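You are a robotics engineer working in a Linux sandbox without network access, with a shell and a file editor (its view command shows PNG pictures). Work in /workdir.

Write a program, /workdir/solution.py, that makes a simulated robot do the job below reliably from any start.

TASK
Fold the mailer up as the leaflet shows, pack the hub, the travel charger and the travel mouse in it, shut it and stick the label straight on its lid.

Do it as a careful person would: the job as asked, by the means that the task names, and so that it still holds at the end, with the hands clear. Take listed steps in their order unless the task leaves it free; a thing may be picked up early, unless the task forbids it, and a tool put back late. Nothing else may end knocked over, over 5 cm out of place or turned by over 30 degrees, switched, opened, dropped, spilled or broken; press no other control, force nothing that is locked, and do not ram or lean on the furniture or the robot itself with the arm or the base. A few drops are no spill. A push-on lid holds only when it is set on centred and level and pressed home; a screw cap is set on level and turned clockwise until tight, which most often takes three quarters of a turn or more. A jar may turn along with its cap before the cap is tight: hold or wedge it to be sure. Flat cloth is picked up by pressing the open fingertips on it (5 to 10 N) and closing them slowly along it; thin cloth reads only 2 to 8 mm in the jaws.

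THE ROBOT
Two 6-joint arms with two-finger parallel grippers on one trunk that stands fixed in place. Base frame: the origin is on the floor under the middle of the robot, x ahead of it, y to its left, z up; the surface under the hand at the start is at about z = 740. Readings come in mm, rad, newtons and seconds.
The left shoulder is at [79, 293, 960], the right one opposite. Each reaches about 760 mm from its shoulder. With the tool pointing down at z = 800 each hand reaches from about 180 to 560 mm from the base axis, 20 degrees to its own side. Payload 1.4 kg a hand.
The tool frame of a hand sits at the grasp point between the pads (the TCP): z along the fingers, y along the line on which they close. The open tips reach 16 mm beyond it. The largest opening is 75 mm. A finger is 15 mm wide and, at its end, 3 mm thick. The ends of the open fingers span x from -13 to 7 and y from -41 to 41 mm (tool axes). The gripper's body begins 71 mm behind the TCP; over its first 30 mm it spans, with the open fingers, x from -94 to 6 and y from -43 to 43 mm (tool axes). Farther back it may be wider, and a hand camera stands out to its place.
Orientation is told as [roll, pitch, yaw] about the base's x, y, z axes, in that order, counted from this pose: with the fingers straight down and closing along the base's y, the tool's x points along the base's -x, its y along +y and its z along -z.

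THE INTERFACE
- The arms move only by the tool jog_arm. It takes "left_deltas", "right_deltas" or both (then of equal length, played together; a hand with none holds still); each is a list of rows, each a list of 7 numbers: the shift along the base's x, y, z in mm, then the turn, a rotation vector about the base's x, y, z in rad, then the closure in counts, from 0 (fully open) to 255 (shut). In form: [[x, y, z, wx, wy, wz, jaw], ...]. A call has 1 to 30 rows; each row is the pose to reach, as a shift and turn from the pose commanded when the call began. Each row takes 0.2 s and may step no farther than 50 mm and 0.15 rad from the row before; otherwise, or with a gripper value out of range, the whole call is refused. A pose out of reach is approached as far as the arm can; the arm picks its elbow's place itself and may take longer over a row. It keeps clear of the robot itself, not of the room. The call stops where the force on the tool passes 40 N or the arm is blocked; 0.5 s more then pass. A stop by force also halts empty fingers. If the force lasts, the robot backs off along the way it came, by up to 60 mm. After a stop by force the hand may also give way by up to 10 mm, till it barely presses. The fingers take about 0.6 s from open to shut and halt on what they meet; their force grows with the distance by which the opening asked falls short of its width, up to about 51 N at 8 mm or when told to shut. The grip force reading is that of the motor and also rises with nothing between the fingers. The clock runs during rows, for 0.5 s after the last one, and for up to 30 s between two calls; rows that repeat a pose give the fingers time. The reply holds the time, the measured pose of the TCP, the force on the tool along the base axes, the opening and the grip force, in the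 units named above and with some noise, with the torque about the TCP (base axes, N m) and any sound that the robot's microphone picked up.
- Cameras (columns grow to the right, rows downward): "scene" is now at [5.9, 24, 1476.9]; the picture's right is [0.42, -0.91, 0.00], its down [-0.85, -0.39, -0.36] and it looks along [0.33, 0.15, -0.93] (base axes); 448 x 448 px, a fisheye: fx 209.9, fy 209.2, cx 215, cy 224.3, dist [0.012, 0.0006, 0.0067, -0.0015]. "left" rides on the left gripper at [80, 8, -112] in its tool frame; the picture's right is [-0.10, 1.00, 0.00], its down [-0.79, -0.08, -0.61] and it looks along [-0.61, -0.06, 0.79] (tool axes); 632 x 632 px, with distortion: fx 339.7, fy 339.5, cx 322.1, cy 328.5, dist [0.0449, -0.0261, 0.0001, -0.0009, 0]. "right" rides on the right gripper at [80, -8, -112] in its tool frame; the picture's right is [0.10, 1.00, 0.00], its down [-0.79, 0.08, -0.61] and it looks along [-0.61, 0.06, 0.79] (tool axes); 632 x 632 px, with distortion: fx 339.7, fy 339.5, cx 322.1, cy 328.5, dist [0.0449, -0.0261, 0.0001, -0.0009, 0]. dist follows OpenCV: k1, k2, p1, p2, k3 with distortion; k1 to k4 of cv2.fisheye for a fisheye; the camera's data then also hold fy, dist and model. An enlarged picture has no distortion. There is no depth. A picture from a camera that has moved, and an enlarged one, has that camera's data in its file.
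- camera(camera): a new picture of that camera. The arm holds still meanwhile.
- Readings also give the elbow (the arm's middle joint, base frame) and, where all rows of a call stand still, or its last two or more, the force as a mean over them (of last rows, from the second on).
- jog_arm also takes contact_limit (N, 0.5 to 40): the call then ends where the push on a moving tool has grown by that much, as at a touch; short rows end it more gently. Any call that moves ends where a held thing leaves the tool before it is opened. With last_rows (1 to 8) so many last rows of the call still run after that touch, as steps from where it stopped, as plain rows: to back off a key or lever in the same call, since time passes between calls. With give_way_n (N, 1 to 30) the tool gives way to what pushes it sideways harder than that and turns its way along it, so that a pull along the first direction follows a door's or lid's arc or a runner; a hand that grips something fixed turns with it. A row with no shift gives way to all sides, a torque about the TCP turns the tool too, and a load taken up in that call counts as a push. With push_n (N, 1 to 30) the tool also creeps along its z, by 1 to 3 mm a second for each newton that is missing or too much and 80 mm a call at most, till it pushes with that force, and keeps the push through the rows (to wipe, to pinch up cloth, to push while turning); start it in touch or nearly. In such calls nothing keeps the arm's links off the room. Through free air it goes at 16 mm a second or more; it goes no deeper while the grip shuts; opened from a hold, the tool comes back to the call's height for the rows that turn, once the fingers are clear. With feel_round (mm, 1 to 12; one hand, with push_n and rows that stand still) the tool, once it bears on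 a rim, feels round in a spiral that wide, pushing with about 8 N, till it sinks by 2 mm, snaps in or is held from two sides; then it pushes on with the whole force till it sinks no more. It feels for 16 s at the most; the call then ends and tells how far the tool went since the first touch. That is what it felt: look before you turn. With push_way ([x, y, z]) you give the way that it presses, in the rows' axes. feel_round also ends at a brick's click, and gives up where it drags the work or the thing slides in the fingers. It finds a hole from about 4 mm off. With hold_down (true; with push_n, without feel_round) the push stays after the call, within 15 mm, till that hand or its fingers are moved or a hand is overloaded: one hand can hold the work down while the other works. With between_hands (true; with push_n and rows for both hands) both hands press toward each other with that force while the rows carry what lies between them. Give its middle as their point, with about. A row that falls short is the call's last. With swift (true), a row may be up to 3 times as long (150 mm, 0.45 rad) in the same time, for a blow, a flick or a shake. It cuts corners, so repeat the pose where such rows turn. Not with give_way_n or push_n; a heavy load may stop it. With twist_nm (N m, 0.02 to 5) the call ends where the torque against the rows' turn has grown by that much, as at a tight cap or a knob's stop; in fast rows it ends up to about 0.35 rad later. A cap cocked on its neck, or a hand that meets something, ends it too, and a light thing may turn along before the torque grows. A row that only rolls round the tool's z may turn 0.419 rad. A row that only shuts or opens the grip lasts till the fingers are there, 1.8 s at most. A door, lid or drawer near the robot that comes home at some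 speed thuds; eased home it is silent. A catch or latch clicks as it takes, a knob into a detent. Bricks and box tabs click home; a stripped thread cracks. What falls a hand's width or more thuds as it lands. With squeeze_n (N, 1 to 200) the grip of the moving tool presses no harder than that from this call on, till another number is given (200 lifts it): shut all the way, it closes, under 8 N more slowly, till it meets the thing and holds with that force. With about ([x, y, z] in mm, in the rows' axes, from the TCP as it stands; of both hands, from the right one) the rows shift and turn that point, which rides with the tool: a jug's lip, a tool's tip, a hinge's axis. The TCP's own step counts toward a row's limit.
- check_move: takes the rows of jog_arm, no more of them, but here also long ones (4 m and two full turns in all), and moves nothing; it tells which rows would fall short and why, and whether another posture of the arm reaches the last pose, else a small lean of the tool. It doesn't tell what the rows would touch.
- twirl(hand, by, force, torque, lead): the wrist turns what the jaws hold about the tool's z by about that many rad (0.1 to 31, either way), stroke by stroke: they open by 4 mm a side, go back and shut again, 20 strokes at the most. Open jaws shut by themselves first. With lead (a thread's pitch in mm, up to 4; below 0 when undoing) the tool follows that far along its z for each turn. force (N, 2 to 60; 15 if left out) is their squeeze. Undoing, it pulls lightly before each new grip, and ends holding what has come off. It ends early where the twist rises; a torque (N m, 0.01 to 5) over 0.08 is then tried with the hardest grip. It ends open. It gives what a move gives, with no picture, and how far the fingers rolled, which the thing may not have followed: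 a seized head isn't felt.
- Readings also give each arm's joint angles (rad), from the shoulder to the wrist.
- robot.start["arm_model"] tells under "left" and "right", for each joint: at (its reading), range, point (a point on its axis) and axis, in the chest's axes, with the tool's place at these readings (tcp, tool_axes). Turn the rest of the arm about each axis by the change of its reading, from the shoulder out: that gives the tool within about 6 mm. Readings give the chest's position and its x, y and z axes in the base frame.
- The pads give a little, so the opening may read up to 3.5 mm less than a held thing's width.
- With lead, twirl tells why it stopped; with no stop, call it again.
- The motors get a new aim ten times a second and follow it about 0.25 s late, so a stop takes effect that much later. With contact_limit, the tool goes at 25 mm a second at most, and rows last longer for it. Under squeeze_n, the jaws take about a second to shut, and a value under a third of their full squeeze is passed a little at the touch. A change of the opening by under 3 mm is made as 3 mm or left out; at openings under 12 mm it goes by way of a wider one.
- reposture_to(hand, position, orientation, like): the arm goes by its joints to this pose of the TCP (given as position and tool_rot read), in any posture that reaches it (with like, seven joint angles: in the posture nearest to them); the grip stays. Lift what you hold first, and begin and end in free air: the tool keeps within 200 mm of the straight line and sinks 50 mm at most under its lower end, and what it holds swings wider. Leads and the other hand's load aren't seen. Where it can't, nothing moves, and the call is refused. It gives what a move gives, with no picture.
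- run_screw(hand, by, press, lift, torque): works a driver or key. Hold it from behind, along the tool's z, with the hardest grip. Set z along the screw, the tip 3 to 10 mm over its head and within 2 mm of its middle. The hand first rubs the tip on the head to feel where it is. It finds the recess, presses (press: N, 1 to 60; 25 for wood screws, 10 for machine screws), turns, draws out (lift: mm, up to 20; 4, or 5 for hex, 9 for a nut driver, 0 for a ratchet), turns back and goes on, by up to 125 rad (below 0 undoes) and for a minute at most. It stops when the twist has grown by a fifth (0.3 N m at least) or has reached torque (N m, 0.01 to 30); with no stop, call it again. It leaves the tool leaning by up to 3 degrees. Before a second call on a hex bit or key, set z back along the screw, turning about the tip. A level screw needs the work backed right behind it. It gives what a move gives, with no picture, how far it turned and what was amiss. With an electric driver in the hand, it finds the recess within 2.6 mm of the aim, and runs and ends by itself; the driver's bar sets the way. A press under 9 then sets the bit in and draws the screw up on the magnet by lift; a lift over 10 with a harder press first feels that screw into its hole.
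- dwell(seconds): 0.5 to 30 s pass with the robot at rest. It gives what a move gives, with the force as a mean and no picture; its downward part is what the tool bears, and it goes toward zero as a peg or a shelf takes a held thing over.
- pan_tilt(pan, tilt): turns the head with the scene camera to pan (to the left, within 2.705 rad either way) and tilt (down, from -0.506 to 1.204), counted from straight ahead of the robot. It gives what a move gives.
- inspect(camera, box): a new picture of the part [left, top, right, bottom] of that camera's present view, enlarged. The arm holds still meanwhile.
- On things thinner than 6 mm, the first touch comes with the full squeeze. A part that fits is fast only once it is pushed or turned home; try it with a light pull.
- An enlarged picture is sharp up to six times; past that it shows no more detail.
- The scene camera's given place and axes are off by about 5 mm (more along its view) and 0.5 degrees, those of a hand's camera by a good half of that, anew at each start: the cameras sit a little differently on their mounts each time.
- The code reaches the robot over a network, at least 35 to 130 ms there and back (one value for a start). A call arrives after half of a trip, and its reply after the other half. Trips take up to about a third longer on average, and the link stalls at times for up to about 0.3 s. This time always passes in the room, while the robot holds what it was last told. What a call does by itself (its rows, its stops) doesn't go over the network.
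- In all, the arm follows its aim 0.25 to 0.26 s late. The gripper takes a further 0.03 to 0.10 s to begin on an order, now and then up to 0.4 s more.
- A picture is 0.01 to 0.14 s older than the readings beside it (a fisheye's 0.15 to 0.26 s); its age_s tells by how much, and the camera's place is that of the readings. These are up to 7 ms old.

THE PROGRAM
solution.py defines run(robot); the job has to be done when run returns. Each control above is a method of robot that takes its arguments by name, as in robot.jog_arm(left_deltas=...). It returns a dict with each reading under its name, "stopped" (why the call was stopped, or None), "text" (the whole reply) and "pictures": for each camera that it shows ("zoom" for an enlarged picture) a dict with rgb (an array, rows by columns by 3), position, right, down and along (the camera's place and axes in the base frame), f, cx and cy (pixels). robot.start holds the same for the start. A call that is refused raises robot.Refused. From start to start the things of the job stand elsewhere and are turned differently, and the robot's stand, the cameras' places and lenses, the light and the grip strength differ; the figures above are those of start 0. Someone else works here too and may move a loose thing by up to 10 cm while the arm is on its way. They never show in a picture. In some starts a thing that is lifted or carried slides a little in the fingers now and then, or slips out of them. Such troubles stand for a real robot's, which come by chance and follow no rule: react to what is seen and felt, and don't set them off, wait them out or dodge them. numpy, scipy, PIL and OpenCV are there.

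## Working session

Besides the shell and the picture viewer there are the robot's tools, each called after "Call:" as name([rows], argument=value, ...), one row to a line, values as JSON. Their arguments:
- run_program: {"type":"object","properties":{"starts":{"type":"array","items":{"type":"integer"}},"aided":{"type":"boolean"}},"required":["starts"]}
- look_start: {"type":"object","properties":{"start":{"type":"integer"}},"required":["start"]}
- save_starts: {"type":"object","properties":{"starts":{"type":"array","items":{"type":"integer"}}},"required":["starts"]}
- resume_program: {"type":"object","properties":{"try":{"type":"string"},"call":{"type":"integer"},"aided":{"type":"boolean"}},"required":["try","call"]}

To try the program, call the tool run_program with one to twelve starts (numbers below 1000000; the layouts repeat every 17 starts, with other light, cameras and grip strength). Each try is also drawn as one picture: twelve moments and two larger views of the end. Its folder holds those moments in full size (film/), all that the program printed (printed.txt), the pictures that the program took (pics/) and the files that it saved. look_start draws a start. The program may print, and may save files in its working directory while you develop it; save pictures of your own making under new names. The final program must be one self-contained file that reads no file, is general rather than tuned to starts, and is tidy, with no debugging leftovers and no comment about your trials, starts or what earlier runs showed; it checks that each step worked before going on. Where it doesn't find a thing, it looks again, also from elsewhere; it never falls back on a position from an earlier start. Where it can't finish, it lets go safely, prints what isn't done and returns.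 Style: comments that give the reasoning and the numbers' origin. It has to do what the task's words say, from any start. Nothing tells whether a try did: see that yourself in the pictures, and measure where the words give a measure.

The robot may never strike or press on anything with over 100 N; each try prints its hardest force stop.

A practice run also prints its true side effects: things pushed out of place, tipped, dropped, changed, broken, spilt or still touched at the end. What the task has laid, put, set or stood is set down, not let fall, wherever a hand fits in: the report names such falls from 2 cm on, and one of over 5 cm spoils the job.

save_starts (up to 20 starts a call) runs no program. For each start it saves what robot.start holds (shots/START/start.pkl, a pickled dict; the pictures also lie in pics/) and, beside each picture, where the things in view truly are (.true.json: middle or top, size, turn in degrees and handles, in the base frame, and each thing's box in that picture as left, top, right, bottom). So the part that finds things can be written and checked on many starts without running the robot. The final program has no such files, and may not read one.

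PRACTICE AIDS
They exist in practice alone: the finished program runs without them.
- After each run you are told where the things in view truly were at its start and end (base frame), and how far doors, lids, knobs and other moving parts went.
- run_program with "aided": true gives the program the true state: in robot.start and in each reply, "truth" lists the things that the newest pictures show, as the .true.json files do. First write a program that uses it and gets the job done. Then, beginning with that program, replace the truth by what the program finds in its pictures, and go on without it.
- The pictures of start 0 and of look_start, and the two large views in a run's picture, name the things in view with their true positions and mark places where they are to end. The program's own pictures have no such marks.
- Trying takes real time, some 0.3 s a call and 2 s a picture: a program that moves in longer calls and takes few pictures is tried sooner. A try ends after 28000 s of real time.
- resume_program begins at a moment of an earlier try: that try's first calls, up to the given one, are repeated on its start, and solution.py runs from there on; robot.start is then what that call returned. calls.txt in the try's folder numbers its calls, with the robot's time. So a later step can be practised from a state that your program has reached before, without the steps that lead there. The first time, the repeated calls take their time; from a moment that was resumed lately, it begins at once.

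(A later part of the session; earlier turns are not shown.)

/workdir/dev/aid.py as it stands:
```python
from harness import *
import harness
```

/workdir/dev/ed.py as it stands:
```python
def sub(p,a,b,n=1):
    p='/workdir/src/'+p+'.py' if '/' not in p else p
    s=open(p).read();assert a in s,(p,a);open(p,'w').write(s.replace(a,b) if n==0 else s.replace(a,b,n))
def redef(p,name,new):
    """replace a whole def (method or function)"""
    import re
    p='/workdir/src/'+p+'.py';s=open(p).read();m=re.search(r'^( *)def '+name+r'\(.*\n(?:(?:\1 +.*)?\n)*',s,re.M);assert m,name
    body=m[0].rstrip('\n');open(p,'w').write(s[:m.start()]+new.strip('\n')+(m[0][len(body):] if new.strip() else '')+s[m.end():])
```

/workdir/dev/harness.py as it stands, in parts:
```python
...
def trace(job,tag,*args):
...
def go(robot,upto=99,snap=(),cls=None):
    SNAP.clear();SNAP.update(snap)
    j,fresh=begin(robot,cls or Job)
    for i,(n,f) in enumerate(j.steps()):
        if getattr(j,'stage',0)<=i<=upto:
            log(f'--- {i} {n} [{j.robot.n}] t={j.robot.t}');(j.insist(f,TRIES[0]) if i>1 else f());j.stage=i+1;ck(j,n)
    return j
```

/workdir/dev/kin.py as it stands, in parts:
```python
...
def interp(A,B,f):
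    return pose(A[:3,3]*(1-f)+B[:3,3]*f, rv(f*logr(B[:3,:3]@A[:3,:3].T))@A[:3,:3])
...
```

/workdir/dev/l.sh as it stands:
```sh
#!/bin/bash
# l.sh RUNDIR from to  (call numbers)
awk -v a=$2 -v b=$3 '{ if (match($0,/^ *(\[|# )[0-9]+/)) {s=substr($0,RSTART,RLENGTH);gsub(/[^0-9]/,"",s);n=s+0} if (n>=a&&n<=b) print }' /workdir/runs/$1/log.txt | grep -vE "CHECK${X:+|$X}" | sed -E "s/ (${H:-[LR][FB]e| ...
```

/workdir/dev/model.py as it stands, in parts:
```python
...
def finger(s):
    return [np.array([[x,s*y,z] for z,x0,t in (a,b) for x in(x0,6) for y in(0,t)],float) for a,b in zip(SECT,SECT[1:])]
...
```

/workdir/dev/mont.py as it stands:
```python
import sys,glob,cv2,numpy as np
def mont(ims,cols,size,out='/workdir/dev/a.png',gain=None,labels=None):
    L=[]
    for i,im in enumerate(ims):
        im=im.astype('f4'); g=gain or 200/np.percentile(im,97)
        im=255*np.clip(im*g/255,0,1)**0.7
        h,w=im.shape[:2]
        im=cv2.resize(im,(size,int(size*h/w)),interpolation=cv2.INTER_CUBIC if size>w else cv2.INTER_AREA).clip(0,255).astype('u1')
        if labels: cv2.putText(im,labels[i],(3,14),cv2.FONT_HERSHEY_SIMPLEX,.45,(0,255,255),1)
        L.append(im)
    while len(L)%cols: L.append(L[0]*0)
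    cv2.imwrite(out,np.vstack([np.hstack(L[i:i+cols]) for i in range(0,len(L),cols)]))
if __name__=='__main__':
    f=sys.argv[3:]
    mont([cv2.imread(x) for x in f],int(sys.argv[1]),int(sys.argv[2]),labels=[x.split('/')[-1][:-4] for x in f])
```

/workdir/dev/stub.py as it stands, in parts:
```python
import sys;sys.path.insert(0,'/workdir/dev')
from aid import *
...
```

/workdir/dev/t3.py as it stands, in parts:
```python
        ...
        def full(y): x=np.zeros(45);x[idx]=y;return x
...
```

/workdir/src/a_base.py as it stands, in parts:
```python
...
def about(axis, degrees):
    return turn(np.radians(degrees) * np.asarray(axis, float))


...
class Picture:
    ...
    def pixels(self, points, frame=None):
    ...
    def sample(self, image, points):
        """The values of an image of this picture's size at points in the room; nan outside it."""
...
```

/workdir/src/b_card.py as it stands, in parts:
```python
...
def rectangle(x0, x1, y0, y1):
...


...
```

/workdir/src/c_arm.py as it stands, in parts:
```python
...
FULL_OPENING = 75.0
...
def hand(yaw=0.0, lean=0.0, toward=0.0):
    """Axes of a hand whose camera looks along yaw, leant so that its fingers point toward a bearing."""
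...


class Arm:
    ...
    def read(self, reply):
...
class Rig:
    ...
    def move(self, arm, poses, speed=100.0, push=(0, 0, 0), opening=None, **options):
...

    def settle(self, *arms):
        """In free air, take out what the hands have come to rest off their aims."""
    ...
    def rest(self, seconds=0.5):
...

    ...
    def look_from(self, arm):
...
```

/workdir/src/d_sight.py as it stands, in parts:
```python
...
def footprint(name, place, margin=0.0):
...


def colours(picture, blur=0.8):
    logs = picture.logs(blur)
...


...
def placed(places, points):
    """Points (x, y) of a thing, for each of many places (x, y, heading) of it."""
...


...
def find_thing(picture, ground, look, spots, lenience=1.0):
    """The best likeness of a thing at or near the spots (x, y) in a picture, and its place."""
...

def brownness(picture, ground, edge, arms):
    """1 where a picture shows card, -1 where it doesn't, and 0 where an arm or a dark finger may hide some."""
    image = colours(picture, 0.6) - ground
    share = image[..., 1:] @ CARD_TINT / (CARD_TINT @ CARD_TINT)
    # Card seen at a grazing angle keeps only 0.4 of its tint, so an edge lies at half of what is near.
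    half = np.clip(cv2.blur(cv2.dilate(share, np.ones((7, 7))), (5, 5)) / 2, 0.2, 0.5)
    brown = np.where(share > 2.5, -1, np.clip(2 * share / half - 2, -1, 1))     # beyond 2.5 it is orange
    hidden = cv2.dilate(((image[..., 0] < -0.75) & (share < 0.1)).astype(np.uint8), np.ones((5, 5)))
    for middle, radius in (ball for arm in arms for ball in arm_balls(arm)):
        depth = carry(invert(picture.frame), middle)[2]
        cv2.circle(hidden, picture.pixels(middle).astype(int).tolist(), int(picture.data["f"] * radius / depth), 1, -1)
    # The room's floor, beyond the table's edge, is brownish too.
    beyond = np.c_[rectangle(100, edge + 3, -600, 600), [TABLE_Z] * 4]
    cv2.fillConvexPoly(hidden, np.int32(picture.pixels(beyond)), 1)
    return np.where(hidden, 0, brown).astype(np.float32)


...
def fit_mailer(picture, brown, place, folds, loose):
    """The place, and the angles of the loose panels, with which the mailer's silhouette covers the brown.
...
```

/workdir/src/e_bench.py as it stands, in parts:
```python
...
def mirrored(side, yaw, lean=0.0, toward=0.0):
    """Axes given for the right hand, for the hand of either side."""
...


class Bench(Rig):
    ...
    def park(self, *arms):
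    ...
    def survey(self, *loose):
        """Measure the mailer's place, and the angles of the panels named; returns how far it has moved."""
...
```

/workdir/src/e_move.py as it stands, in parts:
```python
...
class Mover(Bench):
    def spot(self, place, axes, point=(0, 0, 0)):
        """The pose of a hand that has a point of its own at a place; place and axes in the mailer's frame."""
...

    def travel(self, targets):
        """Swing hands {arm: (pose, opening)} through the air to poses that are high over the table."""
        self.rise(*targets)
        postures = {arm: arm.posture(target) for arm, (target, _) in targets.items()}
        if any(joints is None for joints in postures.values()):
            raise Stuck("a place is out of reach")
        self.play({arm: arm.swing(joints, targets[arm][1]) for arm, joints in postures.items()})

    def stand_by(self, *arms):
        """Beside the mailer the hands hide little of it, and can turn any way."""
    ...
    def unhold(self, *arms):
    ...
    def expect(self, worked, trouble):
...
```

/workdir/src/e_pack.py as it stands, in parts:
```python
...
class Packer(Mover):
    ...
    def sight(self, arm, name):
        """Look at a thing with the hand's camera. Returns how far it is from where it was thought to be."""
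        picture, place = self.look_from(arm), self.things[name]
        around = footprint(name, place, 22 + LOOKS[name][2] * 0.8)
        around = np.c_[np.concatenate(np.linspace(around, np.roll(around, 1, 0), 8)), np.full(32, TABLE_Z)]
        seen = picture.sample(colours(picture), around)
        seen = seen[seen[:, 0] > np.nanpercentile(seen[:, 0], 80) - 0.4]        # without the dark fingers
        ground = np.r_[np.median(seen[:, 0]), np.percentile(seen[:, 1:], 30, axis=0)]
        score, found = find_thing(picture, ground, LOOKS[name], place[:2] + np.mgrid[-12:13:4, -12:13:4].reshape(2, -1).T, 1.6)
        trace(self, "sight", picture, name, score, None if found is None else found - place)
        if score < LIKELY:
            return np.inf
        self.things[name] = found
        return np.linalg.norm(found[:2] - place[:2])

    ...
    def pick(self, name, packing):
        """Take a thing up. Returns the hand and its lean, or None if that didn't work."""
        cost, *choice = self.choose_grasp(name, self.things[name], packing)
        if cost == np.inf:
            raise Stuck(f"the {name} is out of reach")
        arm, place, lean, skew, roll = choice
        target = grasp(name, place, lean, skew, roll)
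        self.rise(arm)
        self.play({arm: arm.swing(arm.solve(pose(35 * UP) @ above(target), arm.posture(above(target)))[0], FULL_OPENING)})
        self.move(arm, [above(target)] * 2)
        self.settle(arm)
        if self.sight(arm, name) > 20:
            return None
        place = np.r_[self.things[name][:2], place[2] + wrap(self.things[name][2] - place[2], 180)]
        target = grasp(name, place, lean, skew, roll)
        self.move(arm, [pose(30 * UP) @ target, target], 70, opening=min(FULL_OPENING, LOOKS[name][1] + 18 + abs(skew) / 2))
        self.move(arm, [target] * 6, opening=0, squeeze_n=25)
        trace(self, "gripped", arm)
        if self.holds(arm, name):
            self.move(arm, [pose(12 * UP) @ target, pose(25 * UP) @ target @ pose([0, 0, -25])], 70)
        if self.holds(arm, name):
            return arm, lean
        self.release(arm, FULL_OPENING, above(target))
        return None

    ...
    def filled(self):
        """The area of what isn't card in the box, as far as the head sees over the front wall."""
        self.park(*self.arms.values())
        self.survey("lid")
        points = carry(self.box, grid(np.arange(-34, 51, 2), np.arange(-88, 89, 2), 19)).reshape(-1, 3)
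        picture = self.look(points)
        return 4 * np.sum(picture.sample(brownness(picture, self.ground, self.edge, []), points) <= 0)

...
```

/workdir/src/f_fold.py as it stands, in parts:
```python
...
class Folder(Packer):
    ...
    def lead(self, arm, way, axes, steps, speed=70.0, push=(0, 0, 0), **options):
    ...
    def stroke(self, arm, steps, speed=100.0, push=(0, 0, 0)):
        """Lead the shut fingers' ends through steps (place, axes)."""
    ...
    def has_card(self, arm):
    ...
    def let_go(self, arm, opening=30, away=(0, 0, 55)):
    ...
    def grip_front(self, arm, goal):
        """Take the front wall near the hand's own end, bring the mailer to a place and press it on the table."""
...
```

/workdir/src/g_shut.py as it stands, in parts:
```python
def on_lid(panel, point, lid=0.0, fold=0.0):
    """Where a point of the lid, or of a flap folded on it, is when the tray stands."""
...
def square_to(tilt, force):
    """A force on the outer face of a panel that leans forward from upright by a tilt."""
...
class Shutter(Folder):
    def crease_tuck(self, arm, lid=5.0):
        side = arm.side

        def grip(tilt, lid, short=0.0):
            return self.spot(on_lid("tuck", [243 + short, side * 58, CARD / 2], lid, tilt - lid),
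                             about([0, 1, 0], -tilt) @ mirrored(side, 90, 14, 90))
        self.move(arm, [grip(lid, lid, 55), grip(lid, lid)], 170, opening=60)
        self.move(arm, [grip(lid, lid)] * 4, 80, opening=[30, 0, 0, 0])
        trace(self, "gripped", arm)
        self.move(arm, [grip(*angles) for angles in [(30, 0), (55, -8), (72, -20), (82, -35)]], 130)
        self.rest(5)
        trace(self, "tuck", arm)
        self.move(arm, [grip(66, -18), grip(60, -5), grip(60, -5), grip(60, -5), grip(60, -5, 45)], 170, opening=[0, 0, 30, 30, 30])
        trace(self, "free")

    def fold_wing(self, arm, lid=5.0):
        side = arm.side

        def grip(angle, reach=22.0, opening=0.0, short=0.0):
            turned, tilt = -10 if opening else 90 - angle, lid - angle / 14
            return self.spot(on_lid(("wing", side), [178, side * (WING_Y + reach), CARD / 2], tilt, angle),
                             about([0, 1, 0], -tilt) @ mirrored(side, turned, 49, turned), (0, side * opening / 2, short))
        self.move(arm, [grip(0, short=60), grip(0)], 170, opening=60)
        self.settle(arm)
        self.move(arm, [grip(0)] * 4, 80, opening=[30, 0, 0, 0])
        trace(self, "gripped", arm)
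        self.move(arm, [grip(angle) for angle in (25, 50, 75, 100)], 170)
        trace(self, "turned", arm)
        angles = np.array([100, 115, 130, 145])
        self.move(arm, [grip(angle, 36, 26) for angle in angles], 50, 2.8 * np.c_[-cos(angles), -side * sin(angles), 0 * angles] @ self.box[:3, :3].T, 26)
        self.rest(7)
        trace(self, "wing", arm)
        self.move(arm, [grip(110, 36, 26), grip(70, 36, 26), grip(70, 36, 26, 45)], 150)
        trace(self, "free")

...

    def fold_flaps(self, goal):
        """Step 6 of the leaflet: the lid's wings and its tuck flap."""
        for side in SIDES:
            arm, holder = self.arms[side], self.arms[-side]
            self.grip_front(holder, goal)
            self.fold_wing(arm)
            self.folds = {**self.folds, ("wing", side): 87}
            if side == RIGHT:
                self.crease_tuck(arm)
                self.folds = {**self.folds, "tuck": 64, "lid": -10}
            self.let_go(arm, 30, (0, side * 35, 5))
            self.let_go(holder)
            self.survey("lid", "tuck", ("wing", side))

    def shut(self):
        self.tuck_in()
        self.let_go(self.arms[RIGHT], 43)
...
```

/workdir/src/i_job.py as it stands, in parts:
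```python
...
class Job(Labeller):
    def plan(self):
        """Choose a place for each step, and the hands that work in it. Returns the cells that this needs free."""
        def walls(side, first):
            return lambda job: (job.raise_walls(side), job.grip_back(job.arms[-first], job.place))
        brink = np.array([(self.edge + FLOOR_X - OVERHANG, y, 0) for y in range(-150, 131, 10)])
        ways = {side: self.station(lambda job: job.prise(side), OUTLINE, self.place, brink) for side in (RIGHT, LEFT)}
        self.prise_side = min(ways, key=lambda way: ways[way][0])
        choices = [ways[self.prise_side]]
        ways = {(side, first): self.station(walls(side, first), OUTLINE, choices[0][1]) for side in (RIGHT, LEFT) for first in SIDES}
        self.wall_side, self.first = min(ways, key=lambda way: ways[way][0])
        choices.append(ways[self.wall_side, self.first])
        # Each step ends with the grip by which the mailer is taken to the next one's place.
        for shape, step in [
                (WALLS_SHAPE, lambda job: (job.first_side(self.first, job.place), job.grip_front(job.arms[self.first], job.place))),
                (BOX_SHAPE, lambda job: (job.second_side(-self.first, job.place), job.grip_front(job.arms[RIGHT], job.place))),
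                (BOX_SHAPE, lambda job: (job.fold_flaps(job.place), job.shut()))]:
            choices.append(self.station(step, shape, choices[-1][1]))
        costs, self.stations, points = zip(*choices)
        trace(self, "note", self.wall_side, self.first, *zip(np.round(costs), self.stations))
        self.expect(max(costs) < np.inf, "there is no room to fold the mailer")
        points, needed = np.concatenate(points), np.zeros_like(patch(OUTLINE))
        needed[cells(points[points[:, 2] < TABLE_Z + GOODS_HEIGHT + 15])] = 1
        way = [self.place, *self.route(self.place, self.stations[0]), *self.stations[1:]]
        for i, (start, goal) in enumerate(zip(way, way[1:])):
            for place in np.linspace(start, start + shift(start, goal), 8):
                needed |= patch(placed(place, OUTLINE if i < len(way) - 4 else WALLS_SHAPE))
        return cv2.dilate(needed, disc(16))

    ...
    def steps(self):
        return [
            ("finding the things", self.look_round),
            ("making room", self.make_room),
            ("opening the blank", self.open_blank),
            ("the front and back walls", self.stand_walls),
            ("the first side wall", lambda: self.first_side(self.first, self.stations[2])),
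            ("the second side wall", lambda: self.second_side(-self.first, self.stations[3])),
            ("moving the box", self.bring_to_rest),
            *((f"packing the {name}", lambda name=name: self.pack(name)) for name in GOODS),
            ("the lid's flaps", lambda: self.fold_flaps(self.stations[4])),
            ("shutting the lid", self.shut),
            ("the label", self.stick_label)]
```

```bash
cd /workdir; cat > dev/p1.py <<'EOF'
import sys;sys.path.insert(0,'/workdir/dev')
from ed import *
redef('g_shut','fold_wing','''
    def fold_wing(self, arm):
        """Turn a wing in the jaws, which spares the limp lid any push, and then bend it far over with the outer finger."""
        side, lid = arm.side, self.folds.get("lid", 6) - 2

        def grip(angle, reach=26.0, opening=0.0, short=0.0):
            turned, tilt = -10 if opening else 90 - angle, lid - angle / 14
            return self.spot(on_lid(("wing", side), [178, side * (WING_Y + reach), CARD / 2], tilt, angle),
                             about([0, 1, 0], -tilt) @ mirrored(side, turned, 49, turned), (0, side * opening / 2, short))
        if self.folds.get(("wing", side), 0) < 35:
            self.move(arm, [grip(0, short=60), grip(0)], 170, opening=60)
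            self.settle(arm)
            self.move(arm, [grip(0)] * 4, 80, opening=[30, 0, 0, 0])
            trace(self, "gripped", arm)
            self.expect(self.has_card(arm), "the wing isn't in the jaws")
            self.move(arm, [grip(angle) for angle in (25, 50, 75, 100)], 170)
            self.folds = {**self.folds, ("wing", side): 55}
            # The finger gets clear of the wing first; else it sticks where it gripped, with too short a lever.
            self.move(arm, [grip(85, 26, 26), grip(50, 30, 26)], 70, opening=26)
        else:
            self.move(arm, [grip(50, 37, 26, 60)], 170, opening=26)
        angles = np.array([50, 75, 100, 115, 130, 148])
        pushes = np.c_[-cos(angles), -side * sin(angles), 0 * angles] * np.c_[np.interp(angles, [50, 100], [0, 2.8])]
        self.move(arm, [grip(angle, 37, 26) for angle in angles], 60, pushes @ self.box[:3, :3].T, 26)
        self.rest(8)
        trace(self, "wing", arm)
        self.move(arm, [grip(110, 37, 26), grip(70, 37, 26), grip(70, 37, 26, 45)], 150)
        self.folds = {**self.folds, ("wing", side): 85}
        trace(self, "free")
''')
redef('g_shut','tuck_in','''
    def tuck_in(self):
        arm, backer, out = self.arms[RIGHT], self.arms[LEFT], PANELS["front"][2]
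        axes, behind, ajar = hand(90, 16, 90), mirrored(LEFT, 0, 58, 98), self.folds["lid"] - 2

        def astride(lid, tuck, above=0.0):
            return on_lid("tuck", [254.5, 0, 0], lid, tuck) + above * UP, max(lid - 40, 3) + above / 3, 43

        def lower(*angles):
            pushes = [square_to(lid + tuck, (tuck - 64) / 9) + square_to(lid, 1.8) for lid, tuck in angles]
            self.lead(arm, out, axes, [astride(*pair) for pair in angles], 60, pushes)
            trace(self, "led", arm, backer)
            return self.lag(arm) @ out < 9
        self.stroke(backer, [((85, 190, 90), behind), ((85, 20, 35), behind), ((66, -5, 25), behind)], 170)
        self.lead(arm, out, axes, [((-20, -140, 220), 12, 43), astride(ajar, 64, 28), astride(ajar, 64, 12)], 170)
        self.settle(arm, backer)
        trace(self, "above")
        way = [(ajar + 3, 80), *((lid, 88) for lid in (5, 20, 35) if lid > ajar + 8), (48, 92)]
        if passed := lower(*way):
            self.move(backer, [backer.aim], push=2.5 * self.box[:3, :3] @ out)
            lower((54, 102), (57, 113), (63, 113), (72, 108))
            for x, z, lean, push in [(-54, 64, 20, (1.5, 0, -6)), (-60, 64, 8, (0, 0, -7)), (-64, 63, -5, (0, 0, -12))]:
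                self.lead(arm, out, axes, [((x, 0, z), lean, 43)], 50, push)
                trace(self, "rolled", arm, backer)
            self.rest(9)
            trace(self, "home", *self.arms.values())
            self.folds = {**self.folds, "tuck": 90, "lid": 90}
        else:
            self.lead(arm, out, axes, [astride(25, 85), astride(ajar + 10, 64, 12), astride(ajar + 5, 64, 28)], 100)
            self.folds = {**self.folds, ("wing", LEFT): 80, ("wing", RIGHT): 80}
        self.move(backer, [backer.tip, self.spot((85, 20, 35), behind), self.spot((85, 190, 90), behind)], 150)
        self.unhold(arm)
        self.let_go(arm, 43)
        self.stand_by(backer)
        trace(self, "free")
        self.expect(passed, "a wing catches on a side wall")
''')
redef('g_shut','fold_flaps','''
    def fold_flaps(self, goal):
        """Step 6 of the leaflet: the lid's wings and its tuck flap. Only what isn't yet bent far enough is worked on."""
        for side in SIDES * 2:
            arm, holder = self.arms[side], self.arms[-side]
            wing, tuck = self.folds.get(("wing", side), 0) < 85, side == RIGHT and self.folds.get("tuck", 0) < 35
            if wing or tuck:
                self.grip_front(holder, goal)
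                if wing:
                    self.fold_wing(arm)
                if tuck:
                    self.crease_tuck(arm)
                self.let_go(arm, 30, (0, side * 35, 5))
                self.let_go(holder)
                self.survey("lid", "tuck", ("wing", side))
''')
redef('g_shut','shut','''
    def shut(self, goal):
        """Step 7 of the leaflet."""
        if self.folds["lid"] < 45:
            self.fold_flaps(goal)
        self.tuck_in()
        self.survey()
        # From the head a half open lid has the same outline as a shut one, so a hand looks from the side.
        arm = self.arms[LEFT]
        self.park(self.arms[RIGHT])
        self.travel({arm: (self.spot((0, 200, 130), mirrored(LEFT, 90, 25, 90)), FULL_OPENING)})
        self.rest()
        picture = self.look_from(arm)
        brown = brownness(picture, table_colour(picture, placed(self.place, rectangle(-90, 90, -200, 150))))
        self.folds = fit_mailer(picture, brown, self.place, self.folds, ["lid"])[1]
        trace(self, "shut", picture, self.folds["lid"])
        self.expect(self.folds["lid"] > 82, "the lid doesn't stay shut")
''')
sub('g_shut','''        trace(self, "gripped", arm)
        self.move(arm, [grip(*angles)''','''        trace(self, "gripped", arm)
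        self.expect(self.has_card(arm), "the tuck flap isn't in the jaws")
        self.move(arm, [grip(*angles)''')
sub('g_shut','''    def crease_tuck(self, arm, lid=5.0):
        side = arm.side
''','''    def crease_tuck(self, arm):
        side, lid = arm.side, self.folds.get("lid", 6) - 2
''')
sub('g_shut','''opening=[0, 0, 30, 30, 30])
''','''opening=[0, 0, 30, 30, 30])
        self.folds = {**self.folds, "tuck": 64, "lid": -8}
''')
sub('i_job','(job.fold_flaps(job.place), job.shut())','(job.fold_flaps(job.place), job.tuck_in())')
sub('i_job','("shutting the lid", self.shut)','("shutting the lid", lambda: self.shut(self.stations[4]))')
sub('e_move','''    def travel(self''','''    def lag(self, arm):
        """What a hand lacks to its aim, in the mailer's frame."""
        return (arm.aim - arm.tip)[:3, 3] @ self.box[:3, :3]

    def travel(self''')
sub('d_sight','def brownness(picture, ground, edge, arms):','''def table_colour(picture, corners):
    """The table's colour in a picture, from along a polygon that lies mostly on it."""
    around = np.concatenate(np.linspace(corners, np.roll(corners, 1, 0), 8))
    seen = picture.sample(colours(picture), np.c_[around, np.full(len(around), TABLE_Z)])
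    seen = seen[seen[:, 0] > np.nanpercentile(seen[:, 0], 80) - 0.4]        # without the dark fingers
    return np.r_[np.median(seen[:, 0]), np.percentile(seen[:, 1:], 30, axis=0)]


def brownness(picture, ground, edge=None, arms=()):''')
sub('d_sight','''    # The room's floor, beyond the table's edge, is brownish too.
    beyond = np.c_[rectangle(100, edge + 3, -600, 600), [TABLE_Z] * 4]
    cv2.fillConvexPoly(hidden, np.int32(picture.pixels(beyond)), 1)
''','''    if edge:                            # the room's floor, beyond the table's edge, is brownish too
        beyond = np.c_[rectangle(100, edge + 3, -600, 600), [TABLE_Z] * 4]
        cv2.fillConvexPoly(hidden, np.int32(picture.pixels(beyond)), 1)
''')
s=open('/workdir/src/e_pack.py').read()
a=s.index('        around = footprint(name, place, 22');b=s.index('        score, found = find_thing(picture, ground')
open('/workdir/src/e_pack.py','w').write(s[:a]+'        ground = table_colour(picture, footprint(name, place, 22 + LOOKS[name][2] * 0.8))\n'+s[b:])
sub('e_pack','brownness(picture, self.ground, self.edge, [])','brownness(picture, self.ground)')
EOF
python3 dev/p1.py; cat > solution.py <<'EOF'
import sys;sys.path.insert(0,'/workdir/dev')
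from aid import *
@safe
def run(robot): go(robot,upto=11,snap={'wing'})
EOF
sed -n '/^class Arm/,/def asked/p' src/c_arm.py | grep -n "def \|property"
```

```text
2:    def __init__(self, start, side):
23:    def read(self, reply):
32:    def chain(self, joints):
42:    def weight(self, joints):
50:    def tip_at(self, joints, errors=None):
56:    def camera_seat(self, errors=None):
59:    @property
60:    def tip(self):
63:    @property
64:    def aim(self):
67:    def solve(self, target, joints, forward=None, limited=True):
84:    def posture(self, target):
91:    def leeway(self, joints):
94:    def asked(self, joints, push):
```

Call:
resume_program(try="086_start11", call=436, aided=true)

```text
start 11: the program ran to its end; ended at 870 s after 75 calls; force stops 0; side effects: none; picture: runs/087_start11/film.png
truly, at the start (base frame, mm): mailer middle [438.0, -112.0, 741.0], turned -58.0 degrees; hub middle [386.0, 141.0, 748.0], turned 24.0 degrees; mailer inside top [442.0, -109.0, 743.0], turned -58.0 degrees; travel charger middle [312.0, -460.0, 751.0], turned -16.0 degrees; travel mouse middle [544.0, 191.0, 752.0], turned -13.0 degrees; label middle [460.0, -405.0, 815.0], turned -118.0 degrees; orange clip caddy middle [340.0, 300.0, 759.0], turned -84.0 degrees; mailer right front ear middle [434.0, -262.0, 741.0], turned to -0.0 degrees (shut 90.0, open 0.0); mailer front wall middle [367.0, -157.0, 741.0], turned to 0.0 degrees (shut 90.0, open 0.0); mailer right outer wall middle [509.0, -223.0, 741.0], turned to -0.0 degrees (shut 90.0, open 0.0); mailer right wall top middle [526.0, -250.0, 741.0], turned to 0.0 degrees (shut 90.0, open 0.0); label feeder middle [493.0, -423.0, 777.0], turned -118.0 degrees; mailer right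 inner wall middle [542.0, -277.0, 741.0], turned to 0.0 degrees (shut 90.0, open 0.0); mailer left front ear middle [301.0, -51.0, 741.0], turned to -0.0 degrees (shut 90.0, open 0.0); mailer right back ear middle [576.0, -173.0, 741.0], turned to 0.0 degrees (shut 90.0, open 0.0); mailer left outer wall middle [368.0, 0.0, 741.0], turned to -0.0 degrees (shut 90.0, open 0.0)
truly, at the end (base frame, mm): mailer middle [367.0, -10.0, 741.0], turned -89.0 degrees; travel charger middle [349.0, -54.0, 754.0], turned 92.0 degrees; label middle [460.0, -405.0, 815.0], turned -118.0 degrees; mailer left wall top middle [366.0, 90.0, 799.0], turned to 81.1 degrees (shut 90.0, open 0.0); mailer left outer wall middle [366.0, 94.0, 770.0], turned to 89.6 degrees (shut 90.0, open 0.0); mailer left lid wing middle [365.0, 81.0, 778.0], turned to 91.4 degrees (shut 90.0, open 0.0); mailer left inner wall middle [366.0, 86.0, 772.0], turned to 98.1 degrees (shut 90.0, open 0.0); mailer left front ear middle [334.0, 90.0, 769.0], turned to 89.5 degrees (shut 90.0, open 0.0); orange clip caddy middle [340.0, 300.0, 759.0], turned -84.0 degrees; mailer lid middle [368.0, -10.0, 799.0], turned to 87.8 degrees (shut 90.0, open 0.0); mailer tuck flap middle [313.0, -11.0, 775.0], turned to 91.7 degrees (shut 90.0, open 0.0); mailer back wall middle [423.0, -9.0, 770.0], turned to 91.3 degrees (shut 90.0, open 0.0); mailer front wall middle [310.0, -11.0, 770.0], turned to 89.1 degrees (shut 90.0, open 0.0); mailer right lid wing middle [367.0, -102.0, 778.0], turned to 89.5 degrees (shut 90.0, open 0.0); mailer right wall top middle [369.0, -110.0, 799.0], turned to 78.9 degrees (shut 90.0, open 0.0); mailer right inner wall middle [369.0, -106.0, 772.0], turned to 100.2 degrees (shut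 90.0, open 0.0)
truly, parts that move: mailer right front ear turns from 90 (shut) to 0 (open) degrees: -0 at the start, -3 to 144.2 on the way, 89.5 at the end; mailer front wall turns from 90 (shut) to 0 (open) degrees: 0 at the start, -0.4 to 143.6 on the way, 89.1 at the end; mailer right outer wall turns from 90 (shut) to 0 (open) degrees: -0 at the start, -0 to 90.5 on the way, 89.6 at the end; mailer right wall top turns from 90 (shut) to 0 (open) degrees: 0 at the start, -0.2 to 98.4 on the way, 78.9 at the end; mailer right inner wall turns from 90 (shut) to 0 (open) degrees: 0 at the start, 0 to 112.1 on the way, 100.2 at the end; mailer left front ear turns from 90 (shut) to 0 (open) degrees: -0 at the start, -15.4 to 155.9 on the way, 89.5 at the end; mailer right back ear turns from 90 (shut) to 0 (open) degrees: 0 at the start, -5.4 to 145.5 on the way, 89.5 at the end; mailer left outer wall turns from 90 (shut) to 0 (open) degrees: -0 at the start, -0 to 90.5 on the way, 89.6 at the end
```

```bash
cd /workdir; export H='[LR][FB]e|[LR][iot]'; X='survey.*lid:. \|' dev/l.sh 087_start11 448 600; ls runs/087_start11/snaps/*shut*
```

```text
[449] gripped: box 361,-7,741 h0 B~89 F=89 | l off [ 0.6 0.1 -0.9] F [1 0 1] g2.2
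[455] wing: box 362,-8,741 h-1 B~88 F=89 Lw=154 | l off [ 1. 4.9 -1. ] F [-3 3 0] g26.3
[456] free: box 362,-8,741 h-1 B~89 F=89 Lw=91 lid=5
[461] survey [360. -8.5 -0.4] err[ 1.6 -1.6 0.2] 0.83 lid:8 tuck:-4 Lwing:93 | box 362,-8,741 h-1 F~89 Lw=91 Rw=-1
[466] front gripped: box 363,-8,741 h-1 B=89 F=90 Lw=91 Rw=-1 | l off [-0.1 1.4 -0.6] F [ 0 4 14] g2.5
[470] gripped: box 363,-8,741 h-1 B~89 F=90 Lw=91 | r off [-0. -0.5 -0.6] F [0 0 0] g2.2
[476] wing: box 364,-8,741 h0 B~88 F=90 Rw=151 | r off [-0.4 -5.2 1.1] F [-3 -4 0] g26.3
[477] free: box 364,-8,741 h0 B~89 F=90 Lw=91 Rw=90
[479] gripped: box 364,-8,741 h0 B~89 F=90 Lw=91 Rw=90 lid=7 | r off [ 1. 0.3 -1.4] F [0 0 2] g2.2
[481] tuck: box 365,-8,741 h0 B~84 F=90 Rw=90 lid=-22 tuck=111 | r off [-2.7 0. 4.7] F [-4 0 3] g2.2
[482] free: box 365,-8,742 h0 B~89 F=90 Lw=91 Rw=90 lid=-8 tuck=64
[487] survey [362.5 -9. 0.4] err[ 1.1 -1.1 0. ] 0.82 lid:-6 tuck:64 Rwing:92 | box 365,-9,741 h0 F~90 Lw=91 Rw=90
--- 11 shutting the lid [488] t=817.4
[492] above: box 365,-9,741 h0 B=89 Lw=91 lid=-8 tuck=64
[493] led: box 365,-9,741 h0 B=91 F=90 Lw=91 Rw=90 lid=47 tuck=94 | r off [-0.3 -0.5 -0.8] F [1 2 4] g42.2 | l off [ 0. -0.7 -0.1] F [ 0 -1 -1] g0.0
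[495] led: box 367,-10,741 h1 B=91 F=90 Lw=91 Rw=90 lid=72 tuck=104 | r off [ 0.1 -2.2 0.6] F [-3 0 2] g42.2 | l off [-1.3 -0.7 0.1] F [1 0 0] g0.0
[496] rolled: box 367,-10,741 h1 B=91 F=90 Lw=91 Rw=90 lid=74 tuck=101 | r off [ 0.3 -0.8 -0. ] F [-2 0 4] g42.2 | l off [-1.3 -0.7 0.1] F [0 0 0] g0.0
[497] rolled: box 367,-10,741 h1 B=91 F=90 Lw=91 Rw=90 lid=82 tuck=97 | r off [ 1.1 0. -1. ] F [0 0 3] g42.2 | l off [-1.4 -0.7 0.1] F [0 0 0] g0.0
[498] rolled: box 367,-10,741 h1 B=91 F=89 Lw=91 Rw=90 lid=85 tuck=94 | r off [ 4.2 -0.5 2.3] F [-1 -2 23] g41.9 | l off [-1.3 -0.7 0.1] F [1 0 0] g0.0
[499] home: box 367,-10,741 h1 B=91 F=89 Lw=91 Rw=90 lid=88 tuck=91 | l off [-1.3 -0.7 0.1] F [0 0 0] g0.0 | r off [ 4.3 -0.4 -0.5] F [-1 0 18] g42.0
[505] free: box 367,-10,741 h1 F~89 Lw=91 Rw=90
[506] survey [364.5 -10. 1. ] err[ 1.1 -1.1 -0.4] 0.97 | box 367,-10,741 h1 F~89 Lw=91 Rw=90
[510] shut 90.00: box 367,-10,741 h1 B=91 F~89 Lw=91 lid=88 tuck=92
runs/087_start11/snaps/0510_shut.pkl
runs/087_start11/snaps/0510_shut.png
```

View /workdir/runs/087_start11/snaps/0510_shut.png

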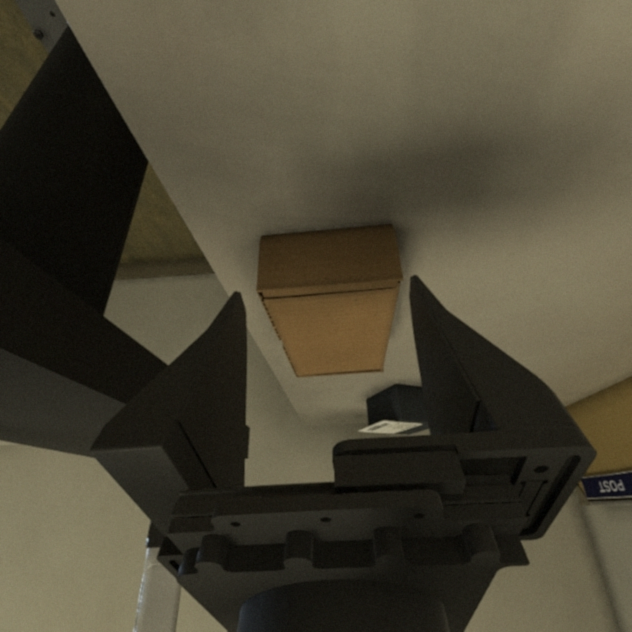

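```bash
cd /workdir; grep -n "def loadsnap" -A12 dev/model.py; cat dev/maps.py; cat dev/t25.py
```

```text
78:def loadsnap(f):
79-    d=pickle.load(open(f[:-4]+'.pkl','rb'));d['data']['rgb']=cv2.imread(f[:-4]+'.png')[...,::-1].copy();d['pic']=Picture(d['data'],d['frame'])
80-    d['hands']={s:(ARMS[s].tip_at(a['joints']-a['slack'],a['errors']),a['gap']) for s,a in d['arms'].items()};return d
81-def overlay(d,folds={},box=None):
82-    p=d['pic'];im=p.rgb[...,::-1].astype('f4');im=(im*200/np.percentile(im,97)).clip(0,255).astype('u1').copy()
83-    for s,h in d['hands'].items():
84-        for v in pieces(s,*h): cv2.polylines(im,[cv2.convexHull((p.pixels(v)*16).astype(np.int32))],True,(0,255,255),1,cv2.LINE_AA,4)
85-    for n,F in panel_frames(on_table(*d['place']) if box is None else box,folds).items():
86-        c=PANELS[n][3];cv2.polylines(im,[(p.pixels(carry(F,np.c_[c,0*c[:,0]+CARD]))*16).astype(np.int32)],True,(255,0,0),1,cv2.LINE_AA,4)
87-    return im
from model import *
def job(s,run='*',n='*'):
    f=sorted(glob.glob(f'/workdir/ck/{run}_start{s}_{n}_*.pkl'),key=os.path.getmtime)[-1];return pickle.load(open(f,'rb'))[0]
def px(p): return np.int32(np.c_[cells(p)[::-1]])
def mapim(j,extra=(),needed=None):
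    im=np.dstack([230-j.heights*2]*3).astype('u1').copy();im[MAP_X<j.edge]=(150,120,120)
    if needed is not None: im[...,0][needed>0]//=2
    cv2.fillPoly(im,[px(placed(j.place,OUTLINE))],(90,150,200))
    for n,p in j.things.items(): cv2.fillPoly(im,[px(footprint(n,p))],(200,80,0) if n!='label' else (255,255,255))
    for p in extra: cv2.polylines(im,[px(p)],True,(0,0,200))
    return im[::-1,::-1].copy()
if __name__=='__main__':
    sheet([cv2.resize(mapim(job(s,sys.argv[1])),None,fx=1.3,fy=1.3) for s in sys.argv[2:]],3)
from maps import *
import harness
harness.trace=lambda j,t,*a: None if 'play' in j.__dict__ else print('  ',*map(fmt,a),end='')
ims=[]
for s in sys.argv[2:]:
    j=job(s,'079');j.__class__=Job;j.robot=type('R',(),{'check_move':lambda s,**k:{'text':''}})();t=time.time();print(s,end='');need=j.plan();print(' %.0fs'%(time.time()-t));ex=[placed(p,OUTLINE) for p in j.route(j.place,j.stations[0])];old=dict(j.things)
    for n in GOODS[::-1]:
        p=j.things[n];c=j.choose_grasp(n,p,True)[0]
        if np.any(need&patch(footprint(n,p))) or c>=30:
            g=j.choose_grasp(n,p,False);j.things[n]=j.free_spot(n,g[1],g[3],need);ex.append(footprint(n,j.things[n]));print('     ',n,c,g[0],g[1].name,g[3:],j.things[n])
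    j.things=old;ims.append(cv2.resize(mapim(j,ex,need),None,fx=1.3,fy=1.3))
sheet(ims,3,sys.argv[1])
```

```bash
cd /workdir; W=170 dev/l.sh 086_start10 0 125; W=170 dev/l.sh 086_start14 0 200; ls ck | grep -E "086_start(9|1[0-6])_[0-9]{2}_"
```

```text
--- 0 finding the things [0] t=0.0
[55] seek label (0.57,[ 672.6 -374.5 17. ]) err[ 0.4 -0.8 0.4]
[55] seek travel mouse (0.55,[404.2 254.9 14.5]) err[-3.9 -2.1 3.9]
[55] seek travel charger (0.70,[ 444. -360.9 7.7]) err[ 0.7 -0.7 1.1]
[55] seek hub (0.41,[598.9 281.1 -76. ]) err[-1.3 -1.7 1.4]
--- 1 making room [56] t=85.8
[75] note -1 1 (100.00,[321.5 -10. 0. ]) (50.00,[355. -10. 0.]) (65.00,[345. -10. 0.]) (15.00,[345. -10. 0.]) (15.00,[345. -10. 0.])
[79] sight travel mouse 0.37 [-9.4 -0.6 3. ] err[-13.3 -2.7 6.9]
[81] gripped: box 463,-139,741 h124 B~0 F~-0 | l off [-0.8 -3.2 2.4] F [ 0 -1 3] g48.0
 # 82 stopped in row 4 (left hand): the held thing left the tool; the commanded pose is now the measured one
[97] seek travel mouse (0.52,[407.2 265.5 12.7]) err[-2.9 -2.5 3.1]
[102] sight travel mouse 0.31 [3.4 3.4 1.8] err[0.5 0.9 4.9]
[104] gripped: box 463,-139,741 h124 B~0 F~-0 | l off [ 1.4 -1.7 1.2] F [ 0 -1 3] g50.8
 # 105 stopped in row 4 (left hand): the held thing left the tool; the commanded pose is now the measured one
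[120] seek travel mouse (0.46,[410.3 277.4 23. ]) err[-2.9 -2.6 1.4]
[124] sight travel mouse 0.49 [-0.9 2.1 0.4] err[-3.8 -0.5 1.8]
--- 0 finding the things [0] t=0.0
[55] seek label (0.61,[ 619.6 -417.5 -6. ]) err[-0.1 0.3 0.2]
[55] seek travel mouse (0.66,[525.3 76.8 48.5]) err[-0.1 0.3 -3.3]
[55] seek travel charger (0.63,[ 457.9 -380.6 8.8]) err[ 1.1 -0.4 -0. ]
[55] seek hub (0.48,[522.9 224. 57.4]) err[ 0. -1.6 -0.4]
--- 1 making room [56] t=84.7
[83] note 1 1 (233.00,[233.5 -30. 0. ]) (96.00,[335. -30. 0.]) (133.00,[365. -90. -5.]) (68.00,[345. -20. 0.]) (18.00,[345. -20. 0.])
EXC Stuck("the left hand can't reach [515. 65. 812.]") [('sol', 4), ('har', 146), ('i_j', 41), ('e_p', 109), ('e_p', 74), ('c_a', 234), ('c_a', 151)]
[87] exc: box 370,-189,741 h-8 B~0 F~-0
[87] exc: box 370,-189,741 h-8 B~0 F~-0 | l off [ 0. 2.2 -0.5] F [ 4 -1 0] g74.9 | r off [ 0.8 -0.2 -2.5] F [ 1 -1 0] g74.9
[array([140.3, 263.1, 108.8]), array([ -90.2, -265. , 250.8])]
086_start10_56_t85.8.pkl
086_start11_56_t82.2.pkl
086_start13_56_t90.4.pkl
086_start14_56_t84.7.pkl
086_start15_56_t86.2.pkl
086_start16_56_t86.4.pkl
086_start9_56_t84.9.pkl
```

```bash
cd /workdir; W=130 dev/l.sh 086_start10 125 230 | sed 's/box 463,-139,741 h124 B~0 F~-0//'; grep -h -A1 "sight travel mouse" runs/08[0-6]_*/log.txt | grep -v "^--" | sed -E 's/gripped.*\| //' | paste - - | tr -s ' ' | sed 's/sight travel mouse//' | cut -c1-130; python3 dev/mont.py 3 420 $(ls runs/086_start10/snaps/*sight*.png | head -3)
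```

```text
[126] gripped:  | l off [ 1.4 -1.5 -0.2] F [ 0 -1 2] g52.8
 # 127 stopped in row 4 (left hand): the held thing left the tool; the commanded pose is now the measured one
[142] seek travel mouse (0.39,[407.3 289.9 24.8]) err[-1. -3.1 6.2]
[146] sight travel mouse 0.43 [-2.1 1.5 -1.8] err[-3.1 -1.6 4.4]
[148] gripped:  | l off [ 1.9 -2.2 0.6] F [ 0 -1 7] g55.6
[161] seek travel mouse (0.43,[405.3 297.4 19.4]) err[-2. -0.6 -0.2]
--- 2 opening the blank [164] t=194.1
[178] dragged [ 422.1 -129.4 94.1] [321.5 -10. 0. ]
[192] dragged [ 381.5 -101.3 60.8] [321.5 -10. 0. ]
[206] dragged [360.9 -65.1 30.7] [321.5 -10. 0. ]
[220] dragged [320.1 -14.9 -0.9] [321.5 -10. 0. ]
[224] tipped: box 321,-9,746 h0 TILT 13 B~13 F~-13 | l off [ 0.1 1. -1.1] F [0 1 2] g0.0
[227] under: box 321,-9,746 h0 TILT 13 B~13 F~-13 | r off [-1.1 -0.4 1. ] F [-2 0 0] g74.8
[323]  0.42 [-1.7 5.5 2.2] err[-2.7 3.5 2.5]	[325] l off [ 1. 1.8 -0.4] F [0 0 0] g54.6
[60]  0.48 [ 1. 2.1 -4.7] err[0.9 2.2 0.6]	[62] l off [0.1 1.3 0.4] F [-1 0 1] g54.6
[60]  0.43 [4.6 4.5 1.1] err[0.4 2.6 2.9]	[62] l off [ 1.2 -0.3 1.2] F [0 0 1] g54.6
[61]  0.49 [3.9 2.1 0.7] err[3.9 2.3 1.6]	[63] l off [-2.4 1.1 0. ] F [0 0 1] g54.4
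[60]  0.46 [ 0.6 4.4 -0.2] err[-0.1 4.8 2. ]	[62] l off [0.1 1.2 0.4] F [0 0 1] g54.6
[324]  0.17 [-2.6 3. -0.2] err[-6.5 1.5 2.1]	[327] survey [363.5 -12. -3.2] err[ 1.4 -0.9 -0.1] 0.88 lid:8 | box 365,-9,741 h-3 B~
[342]  0.10 [-9. 12. 31.6] err[-13. 10.9 34.1]	[345] survey [363.5 -12. -3.2] err[ 1.4 -0.9 -0.1] 0.88 lid:8 | box 365,-9,741 h-3 
[359]  0.11 [-8.5 8. 24.1] err[-12.4 6.9 26.8]	[362] survey [363.5 -12. -3.2] err[ 1.4 -0.9 -0.1] 0.89 lid:8 | box 365,-9,741 h-3 
[377]  0.10 [-9.9 10.5 24.5] err[-14.2 9.4 28. ]	[380] survey [363.5 -12. -3.2] err[ 1.4 -0.9 -0.1] 0.89 lid:8 | box 365,-9,741 h-
[395]  0.17 [-4.2 0.1 7.4] err[-8.1 -1.1 9.9]	[398] survey [363.5 -12. -3.2] err[ 1.4 -0.9 -0.1] 0.88 lid:8 | box 365,-9,741 h-3 B
[60]  0.48 [-2.5 0.6 -3.2] err[-2.1 0.4 -0.4]	[62] l off [0.7 1.1 0.2] F [0 0 1] g54.5
[61]  0.47 [1.9 1.9 1.3] err[2. 2.1 1.9]	[63] l off [-0.9 1.4 -0.3] F [0 0 0] g54.8
[402]  0.39 [-2.5 9. -1.7] err[-2.2 7. 2.5]	[404] l off [ 0. 0.2 -0.2] F [0 0 0] g54.4
[62]  0.00 None err?	[72] seek travel mouse (0.57,[581.5 154.1 17.7]) err[-4.9 -0.8 -0.6]
[76]  0.47 [5. 1.9 2.2] err[0.1 1.1 1.6]	[78] l off [-0.9 -1.1 -2. ] F [0 0 0] g54.6
[323]  0.30 [-0.6 1.9 6.7] err[-5.1 -0.1 5.2]	[325] l off [-0.2 -0.3 -0.9] F [0 0 1] g54.6
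[60]  0.58 [ 0.9 2.9 -4.5] err[0.2 2.8 0.8]	[62] l off [-0.1 0.3 0.1] F [0 0 1] g54.6
[372]  0.48 [-1. 5.1 -0.9] err[-3.9 3. -0.5]	[374] l off [ 0.7 -2. -0.4] F [0 0 0] g54.2
[60]  0.58 [ 3.9 3.1 -3.1] err[ 1.9 2.2 -1.4]	[62] l off [ 0.5 -0.4 -1. ] F [0 0 0] g0.0
[78]  0.59 [-1.5 3.4 -3.6] err[-1.4 1.7 1.6]	[80] l off [ 0.3 0. -2.4] F [0 0 1] g54.5
[60]  0.64 [-1.9 1. -4.6] err[-2.6 0.1 0. ]	[62] l off [ 1.4 1.2 -0.8] F [-1 0 0] g54.5
[462]  0.56 [-0.4 4. -4.8] err[-4.8 2.3 0. ]	[464] l off [ 0.9 -1.6 1.3] F [0 0 2] g54.2
[79]  0.37 [-9.4 -0.6 3. ] err[-13.3 -2.7 6.9]	[81] l off [-0.8 -3.2 2.4] F [ 0 -1 3] g48.0
[102]  0.31 [3.4 3.4 1.8] err[0.5 0.9 4.9]	[104] l off [ 1.4 -1.7 1.2] F [ 0 -1 3] g50.8
[124]  0.49 [-0.9 2.1 0.4] err[-3.8 -0.5 1.8]	[126] l off [ 1.4 -1.5 -0.2] F [ 0 -1 2] g52.8
[146]  0.43 [-2.1 1.5 -1.8] err[-3.1 -1.6 4.4]	[148] l off [ 1.9 -2.2 0.6] F [ 0 -1 7] g55.6
[434]  0.50 [-2.9 -0.9 3. ] err[-4.9 -1.5 2.8]	[436] l off [1.1 1.6 1.7] F [-1 -2 6] g54.2
[453]  0.51 [ 1. 1.5 -0.2] err[-3.9 -1.4 0.8]	[455] l off [1.1 1.9 1.4] F [-1 -1 7] g54.4
[472]  0.44 [-0.9 1.5 -1.4] err[-3.3 -2.9 2.8]	 # 474 stopped in row 1 (left hand): the force on the tool passed its limit at 40 N
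[494]  0.17 [-10.7 17.4 -48. ] err[ -5.2 -16.6 -42.2]	[513] seek travel mouse (0.45,[403.8 321.5 24.8]) err[-4.7 -3.5 2.2]
[517]  0.50 [0.6 3.6 0.2] err[-4.1 0.1 2.4]	[519] l off [1.1 0.8 1.1] F [-1 -1 6] g55.2
[535]  0.47 [0. 2.5 0.1] err[-3.6 -1.5 2. ]	[537] l off [11.8 6.7 10.3] F [-2 -3 23] g0.0
[561]  0.49 [ 0.9 3.4 -1.4] err[-4. -1.2 -1.2]	[563] l off [ 2.4 -0.5 0.2] F [-2 0 5] g54.8
[580]  0.35 [-3.4 3. 6.6] err[-8. -1.5 7.5]	[582] l off [8.6 6.8 4.8] F [-1 0 5] g57.2
[82]  0.49 [-0.5 -1.1 4.7] err[-1.2 -2.8 -0.3]	[84] l off [-0.8 -1.5 0.7] F [0 0 0] g54.2
[415]  0.56 [-3.4 7.9 -4.3] err[-3.6 6.5 1.6]	[417] l off [ 0.1 0.8 -1. ] F [1 0 2] g54.2
[97]  0.56 [ 0.4 3.4 -1. ] err[-3.4 1.8 2.6]	[99] l off [ 1.5 0.6 -0.2] F [0 0 1] g54.6
[96]  0.60 [1.9 2.3 1.8] err[1.8 2.3 0.1]	[98] l off [0.1 0. 0.8] F [0 0 1] g54.4
[91]  0.00 None err?	[101] seek travel mouse (0.56,[526.1 245.3 -7.8]) err[-2.9 -2.1 1.4]
[104]  0.57 [ 4.6 2.7 -0.3] err[1.7 0.6 1.1]	[106] l off [-0.2 -2. -0.1] F [0 0 0] g54.5
[431]  0.43 [-0.8 3.6 -4. ] err[-2.8 1.2 -0.4]	[433] l off [ 1.9 -0.4 -1.6] F [0 0 0] g54.5
[102]  0.00 None err?	[112] seek travel mouse (0.67,[278.4 51.9 -4.1]) err[-0.6 -0.3 0.9]
[116]  0.77 [ 0. -1. -1.5] err[-0.6 -1.3 -0.6]	[118] l off [0.7 0.1 0.7] F [0 0 1] g54.5
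[143]  0.64 [-1.9 3. -6.4] err[-4.5 2.7 0. ]	[145] l off [ 0.9 -2.1 -1.4] F [0 0 1] g54.5
[496]  0.51 [-3.5 5.4 -7. ] err[-6.3 5.1 -1.4]	[498] l off [-0. -0.7 -1.1] F [-1 0 1] g54.2
```

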